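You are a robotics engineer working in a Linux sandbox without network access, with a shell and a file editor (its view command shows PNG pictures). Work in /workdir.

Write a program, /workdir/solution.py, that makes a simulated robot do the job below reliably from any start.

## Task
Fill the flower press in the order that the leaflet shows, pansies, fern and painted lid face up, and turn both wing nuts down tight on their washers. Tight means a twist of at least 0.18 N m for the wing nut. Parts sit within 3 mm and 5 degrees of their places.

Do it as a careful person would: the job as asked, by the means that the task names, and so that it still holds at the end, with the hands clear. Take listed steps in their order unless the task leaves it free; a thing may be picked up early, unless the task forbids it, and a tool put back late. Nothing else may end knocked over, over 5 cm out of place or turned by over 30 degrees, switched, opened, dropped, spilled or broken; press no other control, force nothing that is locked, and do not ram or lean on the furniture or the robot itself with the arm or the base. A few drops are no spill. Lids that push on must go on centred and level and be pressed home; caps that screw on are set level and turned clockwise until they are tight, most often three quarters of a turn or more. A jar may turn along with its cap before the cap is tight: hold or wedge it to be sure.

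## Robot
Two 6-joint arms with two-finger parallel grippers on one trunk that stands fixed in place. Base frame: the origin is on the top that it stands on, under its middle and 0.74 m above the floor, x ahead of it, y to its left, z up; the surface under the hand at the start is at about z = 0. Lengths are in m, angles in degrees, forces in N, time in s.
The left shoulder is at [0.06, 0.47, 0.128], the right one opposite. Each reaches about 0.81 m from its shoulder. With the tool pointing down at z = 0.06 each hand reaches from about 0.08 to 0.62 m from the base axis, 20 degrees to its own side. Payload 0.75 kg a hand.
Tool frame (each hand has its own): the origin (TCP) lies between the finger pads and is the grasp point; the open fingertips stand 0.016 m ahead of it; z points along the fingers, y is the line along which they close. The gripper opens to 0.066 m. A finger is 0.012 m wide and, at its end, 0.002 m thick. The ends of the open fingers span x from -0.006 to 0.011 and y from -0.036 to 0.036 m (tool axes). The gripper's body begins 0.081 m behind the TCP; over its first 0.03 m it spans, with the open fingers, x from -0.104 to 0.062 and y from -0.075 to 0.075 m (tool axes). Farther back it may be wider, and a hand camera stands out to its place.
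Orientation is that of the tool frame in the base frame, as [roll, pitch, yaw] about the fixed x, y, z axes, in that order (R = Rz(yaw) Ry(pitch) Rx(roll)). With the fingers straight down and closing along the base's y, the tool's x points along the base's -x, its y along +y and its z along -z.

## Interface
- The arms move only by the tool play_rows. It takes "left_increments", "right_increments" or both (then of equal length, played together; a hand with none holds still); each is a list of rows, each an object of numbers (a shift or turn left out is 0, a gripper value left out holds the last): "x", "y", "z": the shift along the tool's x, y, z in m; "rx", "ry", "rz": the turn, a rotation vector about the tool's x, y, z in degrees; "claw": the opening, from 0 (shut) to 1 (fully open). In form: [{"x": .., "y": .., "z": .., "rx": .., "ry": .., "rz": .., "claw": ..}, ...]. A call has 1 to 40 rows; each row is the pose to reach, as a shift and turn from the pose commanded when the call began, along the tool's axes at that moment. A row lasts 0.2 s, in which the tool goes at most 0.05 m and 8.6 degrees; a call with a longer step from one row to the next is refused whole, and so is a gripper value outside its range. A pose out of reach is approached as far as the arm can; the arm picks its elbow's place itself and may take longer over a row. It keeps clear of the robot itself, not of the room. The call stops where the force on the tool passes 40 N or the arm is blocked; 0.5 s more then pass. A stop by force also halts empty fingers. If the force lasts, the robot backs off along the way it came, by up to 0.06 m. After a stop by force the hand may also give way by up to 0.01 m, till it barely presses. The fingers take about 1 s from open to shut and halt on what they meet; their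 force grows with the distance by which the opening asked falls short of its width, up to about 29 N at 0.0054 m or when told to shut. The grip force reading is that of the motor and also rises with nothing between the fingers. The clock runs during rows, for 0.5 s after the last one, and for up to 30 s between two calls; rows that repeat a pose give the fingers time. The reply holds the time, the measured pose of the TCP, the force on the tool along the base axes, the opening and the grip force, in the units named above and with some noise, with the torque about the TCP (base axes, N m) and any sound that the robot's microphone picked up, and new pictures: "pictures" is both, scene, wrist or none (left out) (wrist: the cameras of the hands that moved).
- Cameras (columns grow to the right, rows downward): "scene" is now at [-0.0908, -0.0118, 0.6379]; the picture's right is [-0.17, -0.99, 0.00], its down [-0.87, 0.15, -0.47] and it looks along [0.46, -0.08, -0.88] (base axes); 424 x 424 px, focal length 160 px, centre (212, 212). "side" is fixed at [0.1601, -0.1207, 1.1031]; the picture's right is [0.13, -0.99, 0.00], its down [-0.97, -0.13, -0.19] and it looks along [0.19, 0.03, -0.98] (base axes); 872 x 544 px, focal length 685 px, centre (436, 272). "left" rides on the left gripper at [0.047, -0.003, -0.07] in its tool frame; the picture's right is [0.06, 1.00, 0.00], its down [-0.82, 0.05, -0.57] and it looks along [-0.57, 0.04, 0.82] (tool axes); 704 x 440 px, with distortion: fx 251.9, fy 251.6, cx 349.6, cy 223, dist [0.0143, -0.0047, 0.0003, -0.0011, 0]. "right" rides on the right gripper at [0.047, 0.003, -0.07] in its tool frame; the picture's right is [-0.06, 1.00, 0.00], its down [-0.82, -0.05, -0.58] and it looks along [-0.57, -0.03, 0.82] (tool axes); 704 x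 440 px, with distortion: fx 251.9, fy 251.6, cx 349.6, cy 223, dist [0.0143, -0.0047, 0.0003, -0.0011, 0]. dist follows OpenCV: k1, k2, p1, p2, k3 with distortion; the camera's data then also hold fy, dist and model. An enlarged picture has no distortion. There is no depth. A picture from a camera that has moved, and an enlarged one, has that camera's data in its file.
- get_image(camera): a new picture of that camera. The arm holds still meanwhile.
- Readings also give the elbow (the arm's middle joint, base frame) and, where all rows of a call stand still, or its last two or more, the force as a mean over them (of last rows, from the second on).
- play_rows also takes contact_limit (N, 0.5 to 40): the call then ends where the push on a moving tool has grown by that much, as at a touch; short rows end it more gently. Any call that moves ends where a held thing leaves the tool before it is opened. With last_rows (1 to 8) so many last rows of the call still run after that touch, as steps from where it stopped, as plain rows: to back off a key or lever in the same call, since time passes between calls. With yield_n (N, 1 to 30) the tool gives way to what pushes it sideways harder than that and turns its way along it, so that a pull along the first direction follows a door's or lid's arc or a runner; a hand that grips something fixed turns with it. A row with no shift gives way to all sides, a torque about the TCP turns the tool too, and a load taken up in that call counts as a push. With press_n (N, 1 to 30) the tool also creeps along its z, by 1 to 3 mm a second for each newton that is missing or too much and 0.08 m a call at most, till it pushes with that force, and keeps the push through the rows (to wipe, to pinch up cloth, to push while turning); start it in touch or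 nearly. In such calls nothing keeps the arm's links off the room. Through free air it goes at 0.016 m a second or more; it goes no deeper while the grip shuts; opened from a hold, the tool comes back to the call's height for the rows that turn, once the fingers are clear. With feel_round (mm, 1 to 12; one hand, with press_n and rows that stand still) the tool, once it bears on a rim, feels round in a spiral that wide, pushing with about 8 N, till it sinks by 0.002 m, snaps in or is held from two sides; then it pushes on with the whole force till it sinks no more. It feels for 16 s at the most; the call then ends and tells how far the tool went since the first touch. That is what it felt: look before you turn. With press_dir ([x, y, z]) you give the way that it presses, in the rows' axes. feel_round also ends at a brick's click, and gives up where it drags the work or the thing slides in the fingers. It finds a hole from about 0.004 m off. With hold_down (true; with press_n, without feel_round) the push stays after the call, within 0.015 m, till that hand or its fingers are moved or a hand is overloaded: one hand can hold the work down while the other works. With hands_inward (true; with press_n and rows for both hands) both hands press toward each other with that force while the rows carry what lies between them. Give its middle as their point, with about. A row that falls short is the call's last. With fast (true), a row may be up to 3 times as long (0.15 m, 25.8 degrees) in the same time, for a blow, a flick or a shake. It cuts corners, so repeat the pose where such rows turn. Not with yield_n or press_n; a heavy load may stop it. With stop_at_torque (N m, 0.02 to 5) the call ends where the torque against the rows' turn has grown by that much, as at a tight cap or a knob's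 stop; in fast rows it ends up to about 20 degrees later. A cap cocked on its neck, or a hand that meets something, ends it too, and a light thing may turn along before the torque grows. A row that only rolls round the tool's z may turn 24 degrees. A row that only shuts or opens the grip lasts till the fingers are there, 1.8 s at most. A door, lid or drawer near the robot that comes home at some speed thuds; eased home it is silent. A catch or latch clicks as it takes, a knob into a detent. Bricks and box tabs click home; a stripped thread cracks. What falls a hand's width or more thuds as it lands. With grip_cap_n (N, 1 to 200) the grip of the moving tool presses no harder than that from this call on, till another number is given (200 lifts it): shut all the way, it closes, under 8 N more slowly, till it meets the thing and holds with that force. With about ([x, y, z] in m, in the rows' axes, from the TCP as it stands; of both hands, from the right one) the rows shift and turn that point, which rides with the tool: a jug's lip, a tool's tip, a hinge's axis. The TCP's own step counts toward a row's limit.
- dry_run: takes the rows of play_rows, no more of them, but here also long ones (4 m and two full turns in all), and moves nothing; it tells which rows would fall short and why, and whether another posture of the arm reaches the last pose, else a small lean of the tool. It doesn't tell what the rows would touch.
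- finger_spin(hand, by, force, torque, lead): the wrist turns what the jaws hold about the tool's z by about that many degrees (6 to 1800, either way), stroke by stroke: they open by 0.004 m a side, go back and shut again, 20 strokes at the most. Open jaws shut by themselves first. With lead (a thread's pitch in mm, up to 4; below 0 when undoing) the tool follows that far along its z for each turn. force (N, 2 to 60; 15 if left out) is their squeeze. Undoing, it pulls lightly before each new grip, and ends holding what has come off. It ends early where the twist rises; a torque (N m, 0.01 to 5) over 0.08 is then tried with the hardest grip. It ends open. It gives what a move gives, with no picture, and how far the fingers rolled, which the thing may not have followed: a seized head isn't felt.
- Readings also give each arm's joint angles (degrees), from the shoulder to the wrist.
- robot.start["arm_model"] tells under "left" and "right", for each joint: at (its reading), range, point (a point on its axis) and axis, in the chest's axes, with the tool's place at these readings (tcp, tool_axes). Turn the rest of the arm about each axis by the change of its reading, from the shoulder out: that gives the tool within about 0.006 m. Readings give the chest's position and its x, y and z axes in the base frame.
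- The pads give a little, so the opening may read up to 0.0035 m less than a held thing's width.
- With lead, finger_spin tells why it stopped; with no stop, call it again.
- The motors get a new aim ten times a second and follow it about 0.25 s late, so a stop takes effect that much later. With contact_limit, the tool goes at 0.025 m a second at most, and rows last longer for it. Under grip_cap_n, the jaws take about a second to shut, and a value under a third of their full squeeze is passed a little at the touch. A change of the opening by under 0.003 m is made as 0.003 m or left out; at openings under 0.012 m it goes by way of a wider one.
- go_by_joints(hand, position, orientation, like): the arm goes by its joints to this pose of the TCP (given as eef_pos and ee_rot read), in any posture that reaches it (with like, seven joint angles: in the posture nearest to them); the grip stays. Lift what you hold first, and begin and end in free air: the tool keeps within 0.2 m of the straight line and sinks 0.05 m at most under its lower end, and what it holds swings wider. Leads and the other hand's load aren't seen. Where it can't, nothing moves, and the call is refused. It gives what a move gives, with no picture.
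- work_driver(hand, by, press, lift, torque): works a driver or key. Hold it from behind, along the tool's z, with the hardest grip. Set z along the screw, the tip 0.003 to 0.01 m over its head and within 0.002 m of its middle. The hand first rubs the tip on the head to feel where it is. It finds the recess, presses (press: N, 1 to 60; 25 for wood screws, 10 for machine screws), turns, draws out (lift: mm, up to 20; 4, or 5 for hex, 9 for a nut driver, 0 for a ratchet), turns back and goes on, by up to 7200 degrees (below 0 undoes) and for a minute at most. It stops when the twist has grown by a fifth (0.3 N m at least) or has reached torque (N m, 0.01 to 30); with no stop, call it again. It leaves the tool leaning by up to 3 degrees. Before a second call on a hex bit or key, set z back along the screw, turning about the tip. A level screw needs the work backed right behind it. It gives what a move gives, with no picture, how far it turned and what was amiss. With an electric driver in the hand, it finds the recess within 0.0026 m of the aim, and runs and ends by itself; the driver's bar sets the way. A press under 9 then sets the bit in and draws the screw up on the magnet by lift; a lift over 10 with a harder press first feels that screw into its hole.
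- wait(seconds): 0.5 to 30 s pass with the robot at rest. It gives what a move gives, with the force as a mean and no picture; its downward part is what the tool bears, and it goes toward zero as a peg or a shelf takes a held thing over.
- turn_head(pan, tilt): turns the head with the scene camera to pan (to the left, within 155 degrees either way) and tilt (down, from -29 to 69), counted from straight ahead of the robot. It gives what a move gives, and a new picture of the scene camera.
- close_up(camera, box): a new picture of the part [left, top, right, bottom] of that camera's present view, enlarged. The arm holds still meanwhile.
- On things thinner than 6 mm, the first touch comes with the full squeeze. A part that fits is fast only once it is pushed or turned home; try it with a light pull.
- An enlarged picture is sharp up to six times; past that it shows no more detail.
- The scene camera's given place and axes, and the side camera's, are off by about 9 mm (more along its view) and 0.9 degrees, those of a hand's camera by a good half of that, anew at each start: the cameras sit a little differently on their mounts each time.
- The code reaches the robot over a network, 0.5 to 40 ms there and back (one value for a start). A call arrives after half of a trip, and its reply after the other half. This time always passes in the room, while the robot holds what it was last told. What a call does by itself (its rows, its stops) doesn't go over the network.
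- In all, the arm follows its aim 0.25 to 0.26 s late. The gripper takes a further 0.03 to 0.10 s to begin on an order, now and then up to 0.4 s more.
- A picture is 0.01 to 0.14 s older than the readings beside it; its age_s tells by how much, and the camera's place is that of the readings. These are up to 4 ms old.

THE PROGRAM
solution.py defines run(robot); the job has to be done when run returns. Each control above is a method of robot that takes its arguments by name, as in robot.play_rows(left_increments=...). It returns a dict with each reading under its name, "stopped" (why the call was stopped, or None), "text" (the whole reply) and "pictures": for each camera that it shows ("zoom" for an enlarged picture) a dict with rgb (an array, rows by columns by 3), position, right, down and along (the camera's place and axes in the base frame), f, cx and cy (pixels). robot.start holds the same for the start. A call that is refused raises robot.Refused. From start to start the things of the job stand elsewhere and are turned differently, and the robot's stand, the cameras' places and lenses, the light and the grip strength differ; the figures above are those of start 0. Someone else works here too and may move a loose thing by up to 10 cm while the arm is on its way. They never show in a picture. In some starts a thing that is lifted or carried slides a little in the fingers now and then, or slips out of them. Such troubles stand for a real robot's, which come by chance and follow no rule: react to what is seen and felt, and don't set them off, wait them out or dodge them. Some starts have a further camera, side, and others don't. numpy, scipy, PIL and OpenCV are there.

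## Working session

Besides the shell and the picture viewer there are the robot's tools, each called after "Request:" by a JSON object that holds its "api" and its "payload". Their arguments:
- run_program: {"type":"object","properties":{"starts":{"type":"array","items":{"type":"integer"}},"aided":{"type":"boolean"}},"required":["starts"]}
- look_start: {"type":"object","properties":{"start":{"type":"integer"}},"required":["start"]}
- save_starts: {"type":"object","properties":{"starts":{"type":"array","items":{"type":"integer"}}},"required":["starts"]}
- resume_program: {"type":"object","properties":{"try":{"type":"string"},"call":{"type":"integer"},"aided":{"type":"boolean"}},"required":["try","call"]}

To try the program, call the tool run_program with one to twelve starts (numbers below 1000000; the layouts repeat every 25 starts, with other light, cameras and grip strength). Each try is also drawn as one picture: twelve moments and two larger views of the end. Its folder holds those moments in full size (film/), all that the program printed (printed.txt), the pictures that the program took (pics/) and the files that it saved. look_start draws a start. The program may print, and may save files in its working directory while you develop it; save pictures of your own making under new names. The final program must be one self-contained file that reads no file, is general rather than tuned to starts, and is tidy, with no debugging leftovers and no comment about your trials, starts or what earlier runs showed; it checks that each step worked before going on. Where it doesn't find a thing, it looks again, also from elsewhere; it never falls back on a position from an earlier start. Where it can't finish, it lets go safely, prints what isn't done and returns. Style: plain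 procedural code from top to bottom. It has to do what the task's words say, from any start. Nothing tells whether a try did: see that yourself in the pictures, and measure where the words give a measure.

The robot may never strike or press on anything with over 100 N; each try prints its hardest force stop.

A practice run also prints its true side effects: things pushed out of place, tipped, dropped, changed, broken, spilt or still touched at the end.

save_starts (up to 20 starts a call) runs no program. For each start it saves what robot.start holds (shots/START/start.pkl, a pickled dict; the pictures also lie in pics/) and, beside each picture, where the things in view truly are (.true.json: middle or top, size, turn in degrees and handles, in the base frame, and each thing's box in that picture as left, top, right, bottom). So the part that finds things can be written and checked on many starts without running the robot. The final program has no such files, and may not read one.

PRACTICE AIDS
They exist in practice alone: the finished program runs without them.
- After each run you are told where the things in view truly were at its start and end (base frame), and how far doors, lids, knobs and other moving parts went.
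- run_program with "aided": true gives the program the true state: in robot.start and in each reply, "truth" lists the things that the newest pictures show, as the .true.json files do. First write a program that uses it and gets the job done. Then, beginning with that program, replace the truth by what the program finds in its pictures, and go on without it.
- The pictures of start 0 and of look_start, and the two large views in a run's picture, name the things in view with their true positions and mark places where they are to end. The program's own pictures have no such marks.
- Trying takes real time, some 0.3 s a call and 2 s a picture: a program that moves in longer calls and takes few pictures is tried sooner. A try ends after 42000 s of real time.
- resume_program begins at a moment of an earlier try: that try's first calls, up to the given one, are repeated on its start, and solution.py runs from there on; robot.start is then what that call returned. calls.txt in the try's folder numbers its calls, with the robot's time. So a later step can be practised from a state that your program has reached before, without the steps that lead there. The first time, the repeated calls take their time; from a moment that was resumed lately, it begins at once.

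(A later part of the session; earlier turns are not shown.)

```bash
cd /workdir; sed -n 1,100p runs/029_start6/dbg.txt | cut -c1-230
```

```text
[44] press ['0.96'] [117.8   9.6  13. ] 117.1 | [112.   12.1  50. ] y117 t0
[44] nuts [('0.89', array([-138.7,   74.7]), 90), ('0.89', array([-166.4, -108.4]), 90)]
[48] closer nut 0.92 [-166.6 -104.7   19.9] tilt 90 roll 2 | [-167.1 -105.2   20. ] y169 t90
[53] closer nut 0.96 [-166.8 -104.9   19.9] tilt 90 roll -1 | [-167.1 -105.2   20. ] y169 t90
[56] settled 3 [-0.2 -0.3] [-0.4  0.2  0. ]
[59] gripped r p[-164.6  -93.7   29.3] yaw79.2 z[ -3.6 -18.1] gap34.0 gf15.5 F[-1.8 -3.4 13.4] T[-0.07, 0.1, -0.04]
[62] first 0.80
[62] hold 0.80 moved 1.1 [17.3 -0.8 15.3] z [-54.2   2.3] at [-167.6 -114.5   50. ] tilt [ 8.4 56.7] | [-166.1 -105.3   49. ] y173 t90
[67] down r p[-120.2  -69.1   39.5] yaw-60.6 z[ 21.9 -37.6] gap33.8 gf15.6 F[-0.3 -6.4  2.2] T[-0.07, -0.07, 0.02]
[70] MARK next: put on layer 1 (card) t=145 cpu=16
[75] press ['0.96'] [117.8   9.6  13. ] 117.1 | [112.   12.1  50. ] y117 t0
[75] nuts [('0.86', array([-136.3,   75.1]), 90), ('0.76', array([-121.4,  -72.2]), 0)]
[79] closer nut 0.88 [-136.7   77.3   19.9] tilt 90 roll -21 | [-137.4   76.5   20. ] y11 t90
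[84] closer nut 0.84 [-136.7   77.    19.9] tilt 90 roll -18 | [-137.4   76.5   20. ] y11 t90
[85] settled 1 [0.2 0.6] [-0.  -0.   0.1]
[87] gripped r p[-129.7   72.    35.3] yaw97.6 z[-15.1  20.8] gap34.4 gf15.8 F[-4.3 -7.7  5. ] T[0.18, -0.15, -0.18]
[90] first 0.99
[90] hold 0.99 moved 2.5 [-9.4  0.9 21.8] z [51.9 -3.6] at [-138.8   87.6   40.9] tilt [ 16.6 -54.8] | [-136.4   77.5   41. ] y17 t89
[91] STOPPED ['play', 'drive', 'step_joints', 'rise', 'lift_clear'] stopped in row 6 (right hand): the held thing left the tool; the commanded pose is now the
[91] SETBACK the right arm was stopped: stopped in row 6 (right hand): the held thing left the tool; the commanded pose is now the measured one
[100] press ['0.96'] [117.8   9.6  13. ] 117.1 | [112.   12.1  50. ] y117 t0
[100] nuts [('0.83', array([-119.8,   84.9]), 90), ('0.76', array([-121.3,  -72.2]), 0)]
[104] closer nut 0.84 [-120.4   86.5   19.8] tilt 90 roll -22 | [-121.3   86.3   20. ] y149 t90
[109] closer nut 0.85 [-120.7   86.3   19.9] tilt 90 roll -18 | [-121.3   86.3   20. ] y149 t90
[110] settled 1 [-0.4  0.3] [ 0.   0.  -0.1]
[112] gripped r p[-120.4   79.3   35.3] yaw54.6 z[ 2.9 25.6] gap31.8 gf13.2 F[ 0.2 -1.9  8.4] T[-0.37, 0.06, 0.05]
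[113] STOPPED ['play', 'drive', 'step_joints', 'rise', 'shift_part'] stopped in row 3 (right hand): the held thing left the tool; the commanded pose is now the
[113] SETBACK the right arm was stopped: stopped in row 3 (right hand): the held thing left the tool; the commanded pose is now the measured one
[122] press ['0.96'] [117.8   9.6  13. ] 117.1 | [112.   12.1  50. ] y117 t0
[122] nuts [('0.84', array([-116.5,   87.3]), 90), ('0.76', array([-121.4,  -72.1]), 0)]
[126] closer nut 0.85 [-116.7   88.8   19.8] tilt 90 roll -22 | [-117.3   88.3   20. ] y167 t90
[131] closer nut 0.83 [-117.3   88.6   19.9] tilt 90 roll -16 | [-117.3   88.3   20. ] y167 t90
[132] settled 1 [-0.4 -0. ] [-0.1  0.  -0.1]
[135] gripped r p[-112.    81.3   34.9] yaw71.5 z[-3.6 25.1] gap33.6 gf15.4 F[ 0.6 -7.4 11. ] T[-0.17, -0.02, -0.1]
[136] STOPPED ['play', 'drive', 'step_joints', 'rise', 'shift_part'] stopped in row 3 (right hand): the held thing left the tool; the commanded pose is now the
[136] SETBACK the right arm was stopped: stopped in row 3 (right hand): the held thing left the tool; the commanded pose is now the measured one
[146] press ['0.96'] [117.8   9.6  13. ] 117.1 | [112.   12.1  50. ] y117 t0
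[146] nuts [('0.87', array([-112.4,   88. ]), 90), ('0.77', array([-121.2,  -71.9]), 0)]
[150] closer nut 0.84 [-112.6   89.5   19.9] tilt 90 roll -20 | [-113.3   89.3   20. ] y176 t90
[155] closer nut 0.83 [-112.6   89.6   19.9] tilt 90 roll -18 | [-113.3   89.3   20. ] y176 t90
[156] settled 1 [ 0.3 -0.1] [ 0.1 -0.1 -0.1]
[158] gripped r p[-108.5   82.2   32.9] yaw82.2 z[-9.3 23.9] gap0.0 gf25.8 F[ 0.2 -0.6  3.2] T[-0.14, 0.04, 0.1]
[158] SETBACK the fingers shut to 0 mm, not on the nut
[167] press ['0.95'] [117.8   9.6  13. ] 117.1 | [112.   12.1  50. ] y117 t0
[167] nuts [('0.87', array([-106.1,   94. ]), 90), ('0.76', array([-121.3,  -72. ]), 0)]
[171] closer nut 0.84 [-106.7   95.6   19.8] tilt 90 roll -21 | [-107.2   95.2   20. ] y153 t90
[176] closer nut 0.86 [-107.3   95.6   19.8] tilt 90 roll -17 | [-107.2   95.2   20. ] y153 t90
[177] settled 1 [0.1 0.1] [ 0.  -0.   0.1]
[180] gripped r p[-104.1   88.2   35.1] yaw59.2 z[ 1.  25.7] gap34.6 gf16.3 F[-0.7 -6.1 13.7] T[-0.29, -0.13, -0.08]
[181] STOPPED ['play', 'drive', 'step_joints', 'rise', 'shift_part'] stopped in row 3 (right hand): the held thing left the tool; the commanded pose is now the
[181] SETBACK the right arm was stopped: stopped in row 3 (right hand): the held thing left the tool; the commanded pose is now the measured one
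[190] press ['0.96'] [117.8   9.6  13. ] 117.1 | [112.   12.1  50. ] y117 t0
[190] nuts [('0.82', array([-104.6,   92.5]), 90), ('0.78', array([-121.1,  -71.7]), 0)]
[194] closer nut 0.78 [-106.2   93.9   19.9] tilt 90 roll 6 | [-106.2   94.2   20. ] y169 t90
[199] closer nut 0.88 [-105.6   94.    19.8] tilt 90 roll -18 | [-106.2   94.2   20. ] y169 t90
[201] settled 2 [-0.1 -0.3] [-0.1 -0.1  0.3]
[203] gripped r p[-102.2   88.1   38.1] yaw75.2 z[-6.3 25.2] gap8.6 gf12.8 F[-5.2 -8.6  9.7] T[0.18, -0.11, -0.08]
[203] SETBACK the fingers shut to 9 mm, not on the nut
[204] STOPPED ['play', 'set_fingers', 'let_go', 'free_hands', 'do_job'] stopped in row 3 (right hand): the held thing left the tool; the commanded pose is now the
[212] press ['0.96'] [117.8   9.6  13. ] 117.1 | [112.   12.1  50. ] y117 t0
[212] nuts [('0.82', array([-104.7,   94.7]), 90), ('0.78', array([-121.3,  -71.8]), 0)]
[216] closer nut 0.80 [-104.3   96.    19.9] tilt 90 roll -12 | [-105.2   96.2   20. ] y163 t90
[221] closer nut 0.84 [-105.    96.    19.9] tilt 90 roll -18 | [-105.2   96.2   20. ] y163 t90
[222] settled 1 [0.7 0.1] [-0.  -0.1 -0.3]
[224] gripped r p[-101.2   90.6   41.1] yaw68.9 z[-3.4 26.3] gap0.0 gf5.0 F[-1.9 -4.9 11. ] T[-0.19, 0.19, 0.11]
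[224] SETBACK the fingers shut to 0 mm, not on the nut
[233] press ['0.96'] [117.8   9.6  13. ] 117.1 | [112.   12.1  50. ] y117 t0
[233] nuts [('0.81', array([-102.5,   96.4]), 90), ('0.77', array([-121.3,  -72. ]), 0)]
[237] closer nut 0.82 [-103.7   98.4   19.9] tilt 90 roll 14 | [-104.2   98.2   20. ] y155 t90
[243] closer nut 0.84 [-104.1   97.6   19.9] tilt 90 roll -2 | [-104.2   98.2   20. ] y155 t90
[257] unsettled [ 1.8 -1.6] [-0.1 -0.6 -1.1]
[259] gripped r p[-111.8   89.6   33.1] yaw-113.8 z[ 7.8 16.5] gap27.0 gf14.1 F[-3.6 -1.  13.1] T[-0.43, -0.02, -0.09]
[259] SETBACK the fingers shut to 27 mm, not on the nut
[269] press ['0.96'] [117.8   9.6  13. ] 117.1 | [112.   12.1  50. ] y117 t0
[269] nuts [('0.81', array([-101.7,   97.2]), 90), ('0.77', array([-121.2,  -71.8]), 0)]
[273] closer nut 0.82 [-103.    98.9   19.9] tilt 90 roll -12 | [-104.2   98.2   20. ] y153 t90
[278] closer nut 0.83 [-104.    98.5   19.9] tilt 90 roll -18 | [-104.2   98.2   20. ] y153 t90
[279] settled 1 [-0.6 -0.2] [-0.2 -0.   0. ]
[281] gripped r p[-102.1   91.9   40.5] yaw60.3 z[ 0.4 26.3] gap0.0 gf3.9 F[-3.3 -6.6 10.6] T[-0.06, 0.04, 0.06]
[281] SETBACK the fingers shut to 0 mm, not on the nut
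[290] press ['0.96'] [117.8   9.6  13. ] 117.1 | [112.   12.1  50. ] y117 t0
[290] nuts [('0.83', array([-102.2,   99. ]), 90), ('0.77', array([-121.1,  -71.7]), 0)]
[294] closer nut 0.82 [-103.1  100.4   19.9] tilt 90 roll 13 | [-104.2  100.2   20. ] y152 t90
[300] closer nut 0.84 [-103.7   99.7   19.9] tilt 90 roll -6 | [-104.2  100.2   20. ] y152 t90
[301] settled 1 [0.4 0.4] [ 0.2 -0.  -0.1]
[303] gripped r p[-98.   87.1  35.7] yaw-118.2 z[ 7.9 16.5] gap12.6 gf13.1 F[ 2.7 -9.4 14. ] T[-0.29, 0.0, -0.13]
[303] SETBACK the fingers shut to 13 mm, not on the nut
[315] press ['0.95'] [117.8   9.6  13. ] 117.1 | [112.   12.1  50. ] y117 t0
[315] nuts [('0.86', array([-99.2,  80.9]), 90), ('0.75', array([-121.2,  -71.6]), 0)]
[319] closer nut 0.86 [-99.9  81.6  19.9] tilt 90 roll -20 | [-100.4   82.1   20. ] y162 t90
[324] closer nut 0.95 [-100.1   81.9   19.7] tilt 90 roll -12 | [-100.4   82.1   20. ] y162 t90
[325] settled 1 [-0.2  0.5] [-0.1  0.  -0.1]
[328] gripped r p[-98.4  71.9  31. ] yaw-109.3 z[-0.4 18.9] gap34.4 gf12.6 F[-0.1 -4.   7.7] T[0.03, -0.29, -0.01]
[331] first 0.89
[331] hold 0.89 moved 1.7 [14.6 -1.1 17.1] z [-54.4   4.6] at [-97.   91.6  47.5] tilt [-12.1 -56. ] | [-99.4  82.1  48. ] y168 t90
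[337] unsettled [ 1.3 -1.1] [-0.2 -0.1 -0.2]
[338] down r p[-130.6  329.2   38.6] yaw60.0 z[21.9 37.9] gap34.4 gf12.9 F[-0.2  1.3  2.1] T[-0.05, 0.03, -0.02]
[341] MARK next: put on layer 1 (card) t=757 cpu=178
[345] press ['0.96'] [117.8   9.6  13. ] 117.1 | [112.   12.1  50. ] y117 t0
[345] nuts [('0.81', array([-127. ,  330.4]), 0), ('0.77', array([-121.3,  -71.8]), 0)]
```

```bash
cd /workdir; sed -n '245,270p' runs/029_start6/dbg.txt | cut -c1-230; echo; sed -n '1,22p;80,95p;278,315p' runs/029_start3/dbg.txt | cut -c1-230
```

```text
[652] hold 0.83 moved 1.2 [-31.   -0.2  14.9] z [-0.4  0. ] at [-98.9  95.  100. ] tilt [0.2 0.6] | [-99.2  94.1 106. ] y-91 t1
[652] body 0.79 [-144.2  114.1   13. ] 89.9 | [-145.   115.6   50. ] y90 t0
[652] studs 0.84 [-144.9  115.4   13. ] 90.0
[655] first 1.00
[655] hold 1.00 moved 1.3 [-29.9  -0.2  14.7] z [-0.3  0.2] at [-144.4  114.7  102.1] tilt [-0.1 -0.1] | [-144.1  114.5  108. ] y-91 t0
[656] settled 1 [ 0.  -0.2] [-0.   0.2 -0. ]
[656] over r p[-144.7   85.5  105.6] yaw90.4 z[-0.1  0.9] gap53.4 gf16.8 F[ 1.5  2.4 -2. ] T[-0.16, -0.03, -0.01] [-144.7  115.6   91.3] 90.0
[657] dipped r p[-145.    84.9   93.3] yaw90.4 z[-0.6 -0.5] gap53.4 gf17.4 F[-1.9 -6.6 -0.3] T[0.07, 0.03, 0.0] [-145.2  114.6   78.3] 90.0
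[659] first 0.98
[659] hold 0.98 moved 0.1 [-29.8  -0.2  14.7] z [-0.3  0.4] at [-145.1  114.8   78.2] tilt [0.2 0.8] | [-145.1  114.6   84. ] y-90 t1
[660] slid r p[-145.5   84.6   73.8] yaw90.5 z[-0.4 -0.1] gap53.4 gf17.2 F[0.6 2.9 6.4] T[-0.33, -0.03, -0.03] [-145.6  114.4   59. ] 90.0
[665] seated lid 0.91 0.90 [-1.4 -0.5 -0.4] [ 0.3 -0.1] | [-146.1  114.6   63. ] y-90 t0
[666] MARK next: put on the left washer t=1326 cpu=262
[671] press ['0.94'] [-144.9  115.4   13. ] 90.0 | [-145.   115.6   50. ] y90 t0
[671] located washer [('0.85', array([-69.4, -96.6])), ('0.69', array([-70.8, 102.4]))]
[675] closer washer 0.69 [-70.5 105.1  22.5] tilt 0 roll 0 | [-70.2 103.9  20. ] y118 t33
[680] closer washer 0.57 [-70.8 105.1  22.5] tilt 0 roll 0 | [-70.2 103.9  20. ] y118 t33
[682] settled 2 [-0.2 -0.4] [0.5 0.4 0. ]
[684] gripped l p[-67.9 102.2  34.3] yaw0.1 z[-0.2 -0. ] gap23.2 gf3.9 F[ 1.2 -4.3 -4.9] T[0.05, 0.04, 0.06]
[685] SETBACK the washer is no longer between the fingers
[694] press ['0.94'] [-144.9  115.4   13. ] 90.0 | [-145.   116.6   50. ] y90 t0
[697] seated washer 0.16 0.17 [-0.1  0.9 -0.2] [0. 0.] | [-70.1 104.9  20. ] y117 t34
[697] SETBACK the washer is not seen in its place on the press

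[54] located base [('0.86', array([117.7,  68.5]))]
[54] press ['0.86'] [117.6  68.9  13. ] 15.0 | [78.6 60.9 50. ] y15 t0
[54] nuts [('0.90', array([-125.5,  286.9]), 90), ('0.89', array([-163.3,   96. ]), 90)]
[58] closer nut 0.91 [-162.3   97.7   19.9] tilt 90 roll -8 | [-162.3   98.3   20. ] y-131 t90
[63] closer nut 0.96 [-162.1   97.6   19.8] tilt 91 roll -0 | [-162.3   98.3   20. ] y-131 t90
[65] settled 2 [0.3 0.4] [ 0.  -0.2  0. ]
[68] gripped r p[-170.7  104.7   29.4] yaw139.1 z[ 13.7 -11.9] gap34.1 gf12.4 F[-1.2  6.4 13.5] T[-0.39, 0.13, -0.16]
[71] first 0.86
[71] hold 0.86 moved 1.2 [16.7 -0.9 15.7] z [-54.5   1.4] at [-153.3   90.9   40.4] tilt [-44.3  36.3] | [-161.3   97.3   40. ] y-127 t91
[77] down r p[-129.7 -123.3   39.8] yaw-0.5 z[43.8  0.3] gap33.8 gf16.4 F[-1.7 -2.1  3.8] T[-0.09, -0.2, -0.11]
[80] MARK next: put on layer 1 (card) t=176 cpu=27
[85] press [] [117.6  68.9  13. ] 15.0 | [78.6 60.9 50. ] y15 t0
[85] nuts [('0.86', array([-123.8,  287.2]), 90), ('0.79', array([-129. , -127.6]), 0)]
[85] SETBACK neither hand can grip the nut where it lies
[91] press [] [117.6  68.9  13. ] 15.0 | [78.6 60.9 50. ] y15 t0
[91] nuts [('0.70', array([-123. ,  287.5]), 90), ('0.80', array([-129.1, -127.6]), 0)]
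[91] SETBACK neither hand can grip the nut where it lies
[97] press [] [117.6  68.9  13. ] 15.0 | [78.6 60.9 50. ] y15 t0
[97] nuts [('0.79', array([-129.2, -127.6]), 0)]
[102] closer base 0.98 [79.7 60.9 21.2] tilt 0 roll 0 | [78.6 60.9 50. ] y15 t0
[109] closer base 0.98 [80.5 61.3 21.2] tilt 0 roll 0 | [78.6 60.9 50. ] y15 t0
[113] gripped r p[58.6 55.2 34.5] yaw14.5 z[-0.3 -0.8] gap53.5 gf22.7 F[-2.7 -3.6  0. ] T[0.26, -0.29, 0.02]
[238] seated felt 0.88 0.96 [-1.7 -0.6  0.5] [-0.  -0.1] | [-146.4   93.3   40. ] y-89 t0
[239] MARK next: put on layer 4 (card) t=493 cpu=97
[244] press ['0.96'] [-144.4   93.6   13. ] 90.6 | [-145.3   94.3   50. ] y91 t0
[244] located card [('0.91', array([ -0.1, 187.7])), ('0.81', array([ 206.8, -184.6])), ('0.77', array([  21.8, -413.7]))]
[249] closer card 0.86 [ -3.3 187.   18.7] tilt 2 roll -2 | [ -3.2 188.   20. ] y180 t10
[254] closer card 0.69 [ -3.7 186.7  19.1] tilt 3 roll -3 | [ -3.2 188.   20. ] y180 t10
[257] gripped l p[ 30.3 185.7  38. ] yaw-179.9 z[ 0.3 -3.8] gap47.5 gf0.1 F[ 0.7 -1.2 -1.3] T[0.08, 0.16, 0.0]
[257] SETBACK the fingers shut to 48 mm, not on the card
[267] press ['0.96'] [-144.4   93.6   13. ] 90.6 | [-145.3   94.3   50. ] y91 t0
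[267] located card [('0.81', array([ 206.9, -184.4])), ('0.77', array([  21.8, -413.7])), ('0.72', array([ -8.9, 196.7]))]
[271] SETBACK the hand's camera does not show the card where it was seen before
[280] press ['0.96'] [-144.4   93.6   13. ] 90.6 | [-145.3   94.3   50. ] y91 t0
[280] located card [('0.77', array([  21.8, -413.7])), ('0.72', array([ -8.9, 196.7])), ('0.65', array([ 206.8, -184.7]))]
[284] closer card 0.98 [  20.3 -408.1   23. ] tilt 0 roll 0 | [  19.8 -408.    23. ] y180 t0
[289] closer card 0.99 [  20.4 -408.2   23. ] tilt 0 roll 0 | [  19.8 -408.    23. ] y180 t0
[292] gripped r p[ -10.8 -407.9   35.2] yaw0.1 z[-0.8  0.1] gap53.3 gf9.0 F[ 2.7 -0.7  0.4] T[0.09, 0.22, 0.0]
[700] hub friction 0.00 l p[-142.4  176.2   95.3] yaw-17.8 z[-0.1 -0.1] gap12.7 gf33.1 F[-0.3 -1.8 -0.2] T[0.23, 0.01, 0.01] q5 -48 | [-144.2  177.3   83. ] y162 t0 | [-143.3   96.3   50. ] y91 t0
[709] twisted [0.0, 0.07, 0.08, 0.18, 0.24, 0.27, 0.24, 0.3, 0.31, 0.37] l p[-141.7  176.1   96. ] yaw-106.4 z[ 0.1 -0.2] gap12.2 gf32.9 F[-1.1  0.8  0.5] T[-0.21, 0.01, 0.37] q5 41 | [-142.2  177.3   83. ] y102 t0 | [-142.3   97.
[717] MARK next: put on the right wing nut t=1403 cpu=241
[721] press ['0.91'] [-143.3   95.4   13. ] 91.3 | [-142.3   96.3   50. ] y90 t0
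[721] located nut [('0.59', array([-80.6,  99.8]))]
[721] SETBACK neither hand can grip the nut where it lies
[727] press ['0.91'] [-143.3   95.4   13. ] 91.3 | [-142.3   96.3   50. ] y90 t0
[747] located nut [('0.76', array([-23.6, 233.4])), ('0.67', array([-23.4, 160.6]))]
[751] SETBACK the hand's camera does not show the nut where it was seen before
[760] press ['0.92'] [-143.3   95.4   13. ] 91.3 | [-142.3   96.3   50. ] y90 t0
[770] located nut [('0.65', array([-45. , 322.9])), ('0.63', array([-23.5, 330.6]))]
[774] SETBACK the hand's camera does not show the nut where it was seen before
[783] press ['0.91'] [-143.3   95.4   13. ] 91.3 | [-142.3   96.3   50. ] y90 t0
[803] located nut [('0.63', array([  62.9, -234.7]))]
[807] SETBACK the hand's camera does not show the nut where it was seen before
[816] press ['0.91'] [-143.3   95.4   13. ] 91.3 | [-142.3   96.3   50. ] y90 t0
[826] located nut [('0.62', array([-122.1,  288.3]))]
[830] closer nut 0.88 [-121.8  287.3   19.9] tilt 90 roll -20 | [-122.   288.2   20. ] y13 t90
[835] closer nut 0.95 [-121.9  287.2   19.8] tilt 90 roll -14 | [-122.   288.2   20. ] y13 t90
[838] settled 3 [-0.4  0.4] [0.7 0.3 0. ]
[841] gripped l p[-113.7  277.8   30.9] yaw-79.5 z[-11.5  16.4] gap28.1 gf12.0 F[ 1.7  1.1 13.4] T[0.15, -0.42, -0.11]
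[841] SETBACK the fingers shut to 28 mm, not on the nut
[850] press ['0.92'] [-143.3   95.4   13. ] 91.3 | [-142.3   96.3   50. ] y90 t0
[860] located nut [('0.59', array([ 188.3, -291.9]))]
[864] SETBACK the hand's camera does not show the nut where it was seen before
[873] press ['0.92'] [-143.3   95.4   13. ] 91.3 | [-142.3   96.3   50. ] y90 t0
[893] located nut [('0.59', array([-120.,  294.]))]
[897] closer nut 0.88 [-119.7  294.2   19.9] tilt 90 roll -20 | [-120.   295.2   20. ] y40 t90
[902] closer nut 0.95 [-119.9  294.1   19.8] tilt 90 roll -15 | [-120.   295.2   20. ] y40 t90
[904] settled 2 [-0.2  0.5] [ 0.5  0.4 -0.1]
[907] gripped l p[-108.2  288.6   31.4] yaw-52.7 z[-18.5   8.7] gap31.9 gf13.7 F[ 2.3  1.4 14.5] T[0.4, -0.19, -0.11]
[908] STOPPED ['play', 'drive', 'step_joints', 'rise', 'shift_part'] stopped in row 4 (left hand): the held thing left the tool; the commanded pose is now the 
[908] SETBACK the left arm was stopped: stopped in row 4 (left hand): the held thing left the tool; the commanded pose is now the measured one
[917] press ['0.91'] [-143.3   95.4   13. ] 91.3 | [-142.3   96.3   50. ] y90 t0
[927] located nut [('0.64', array([ 73.3, 246.3]))]
[931] SETBACK the hand's camera does not show the nut where it was seen before
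```

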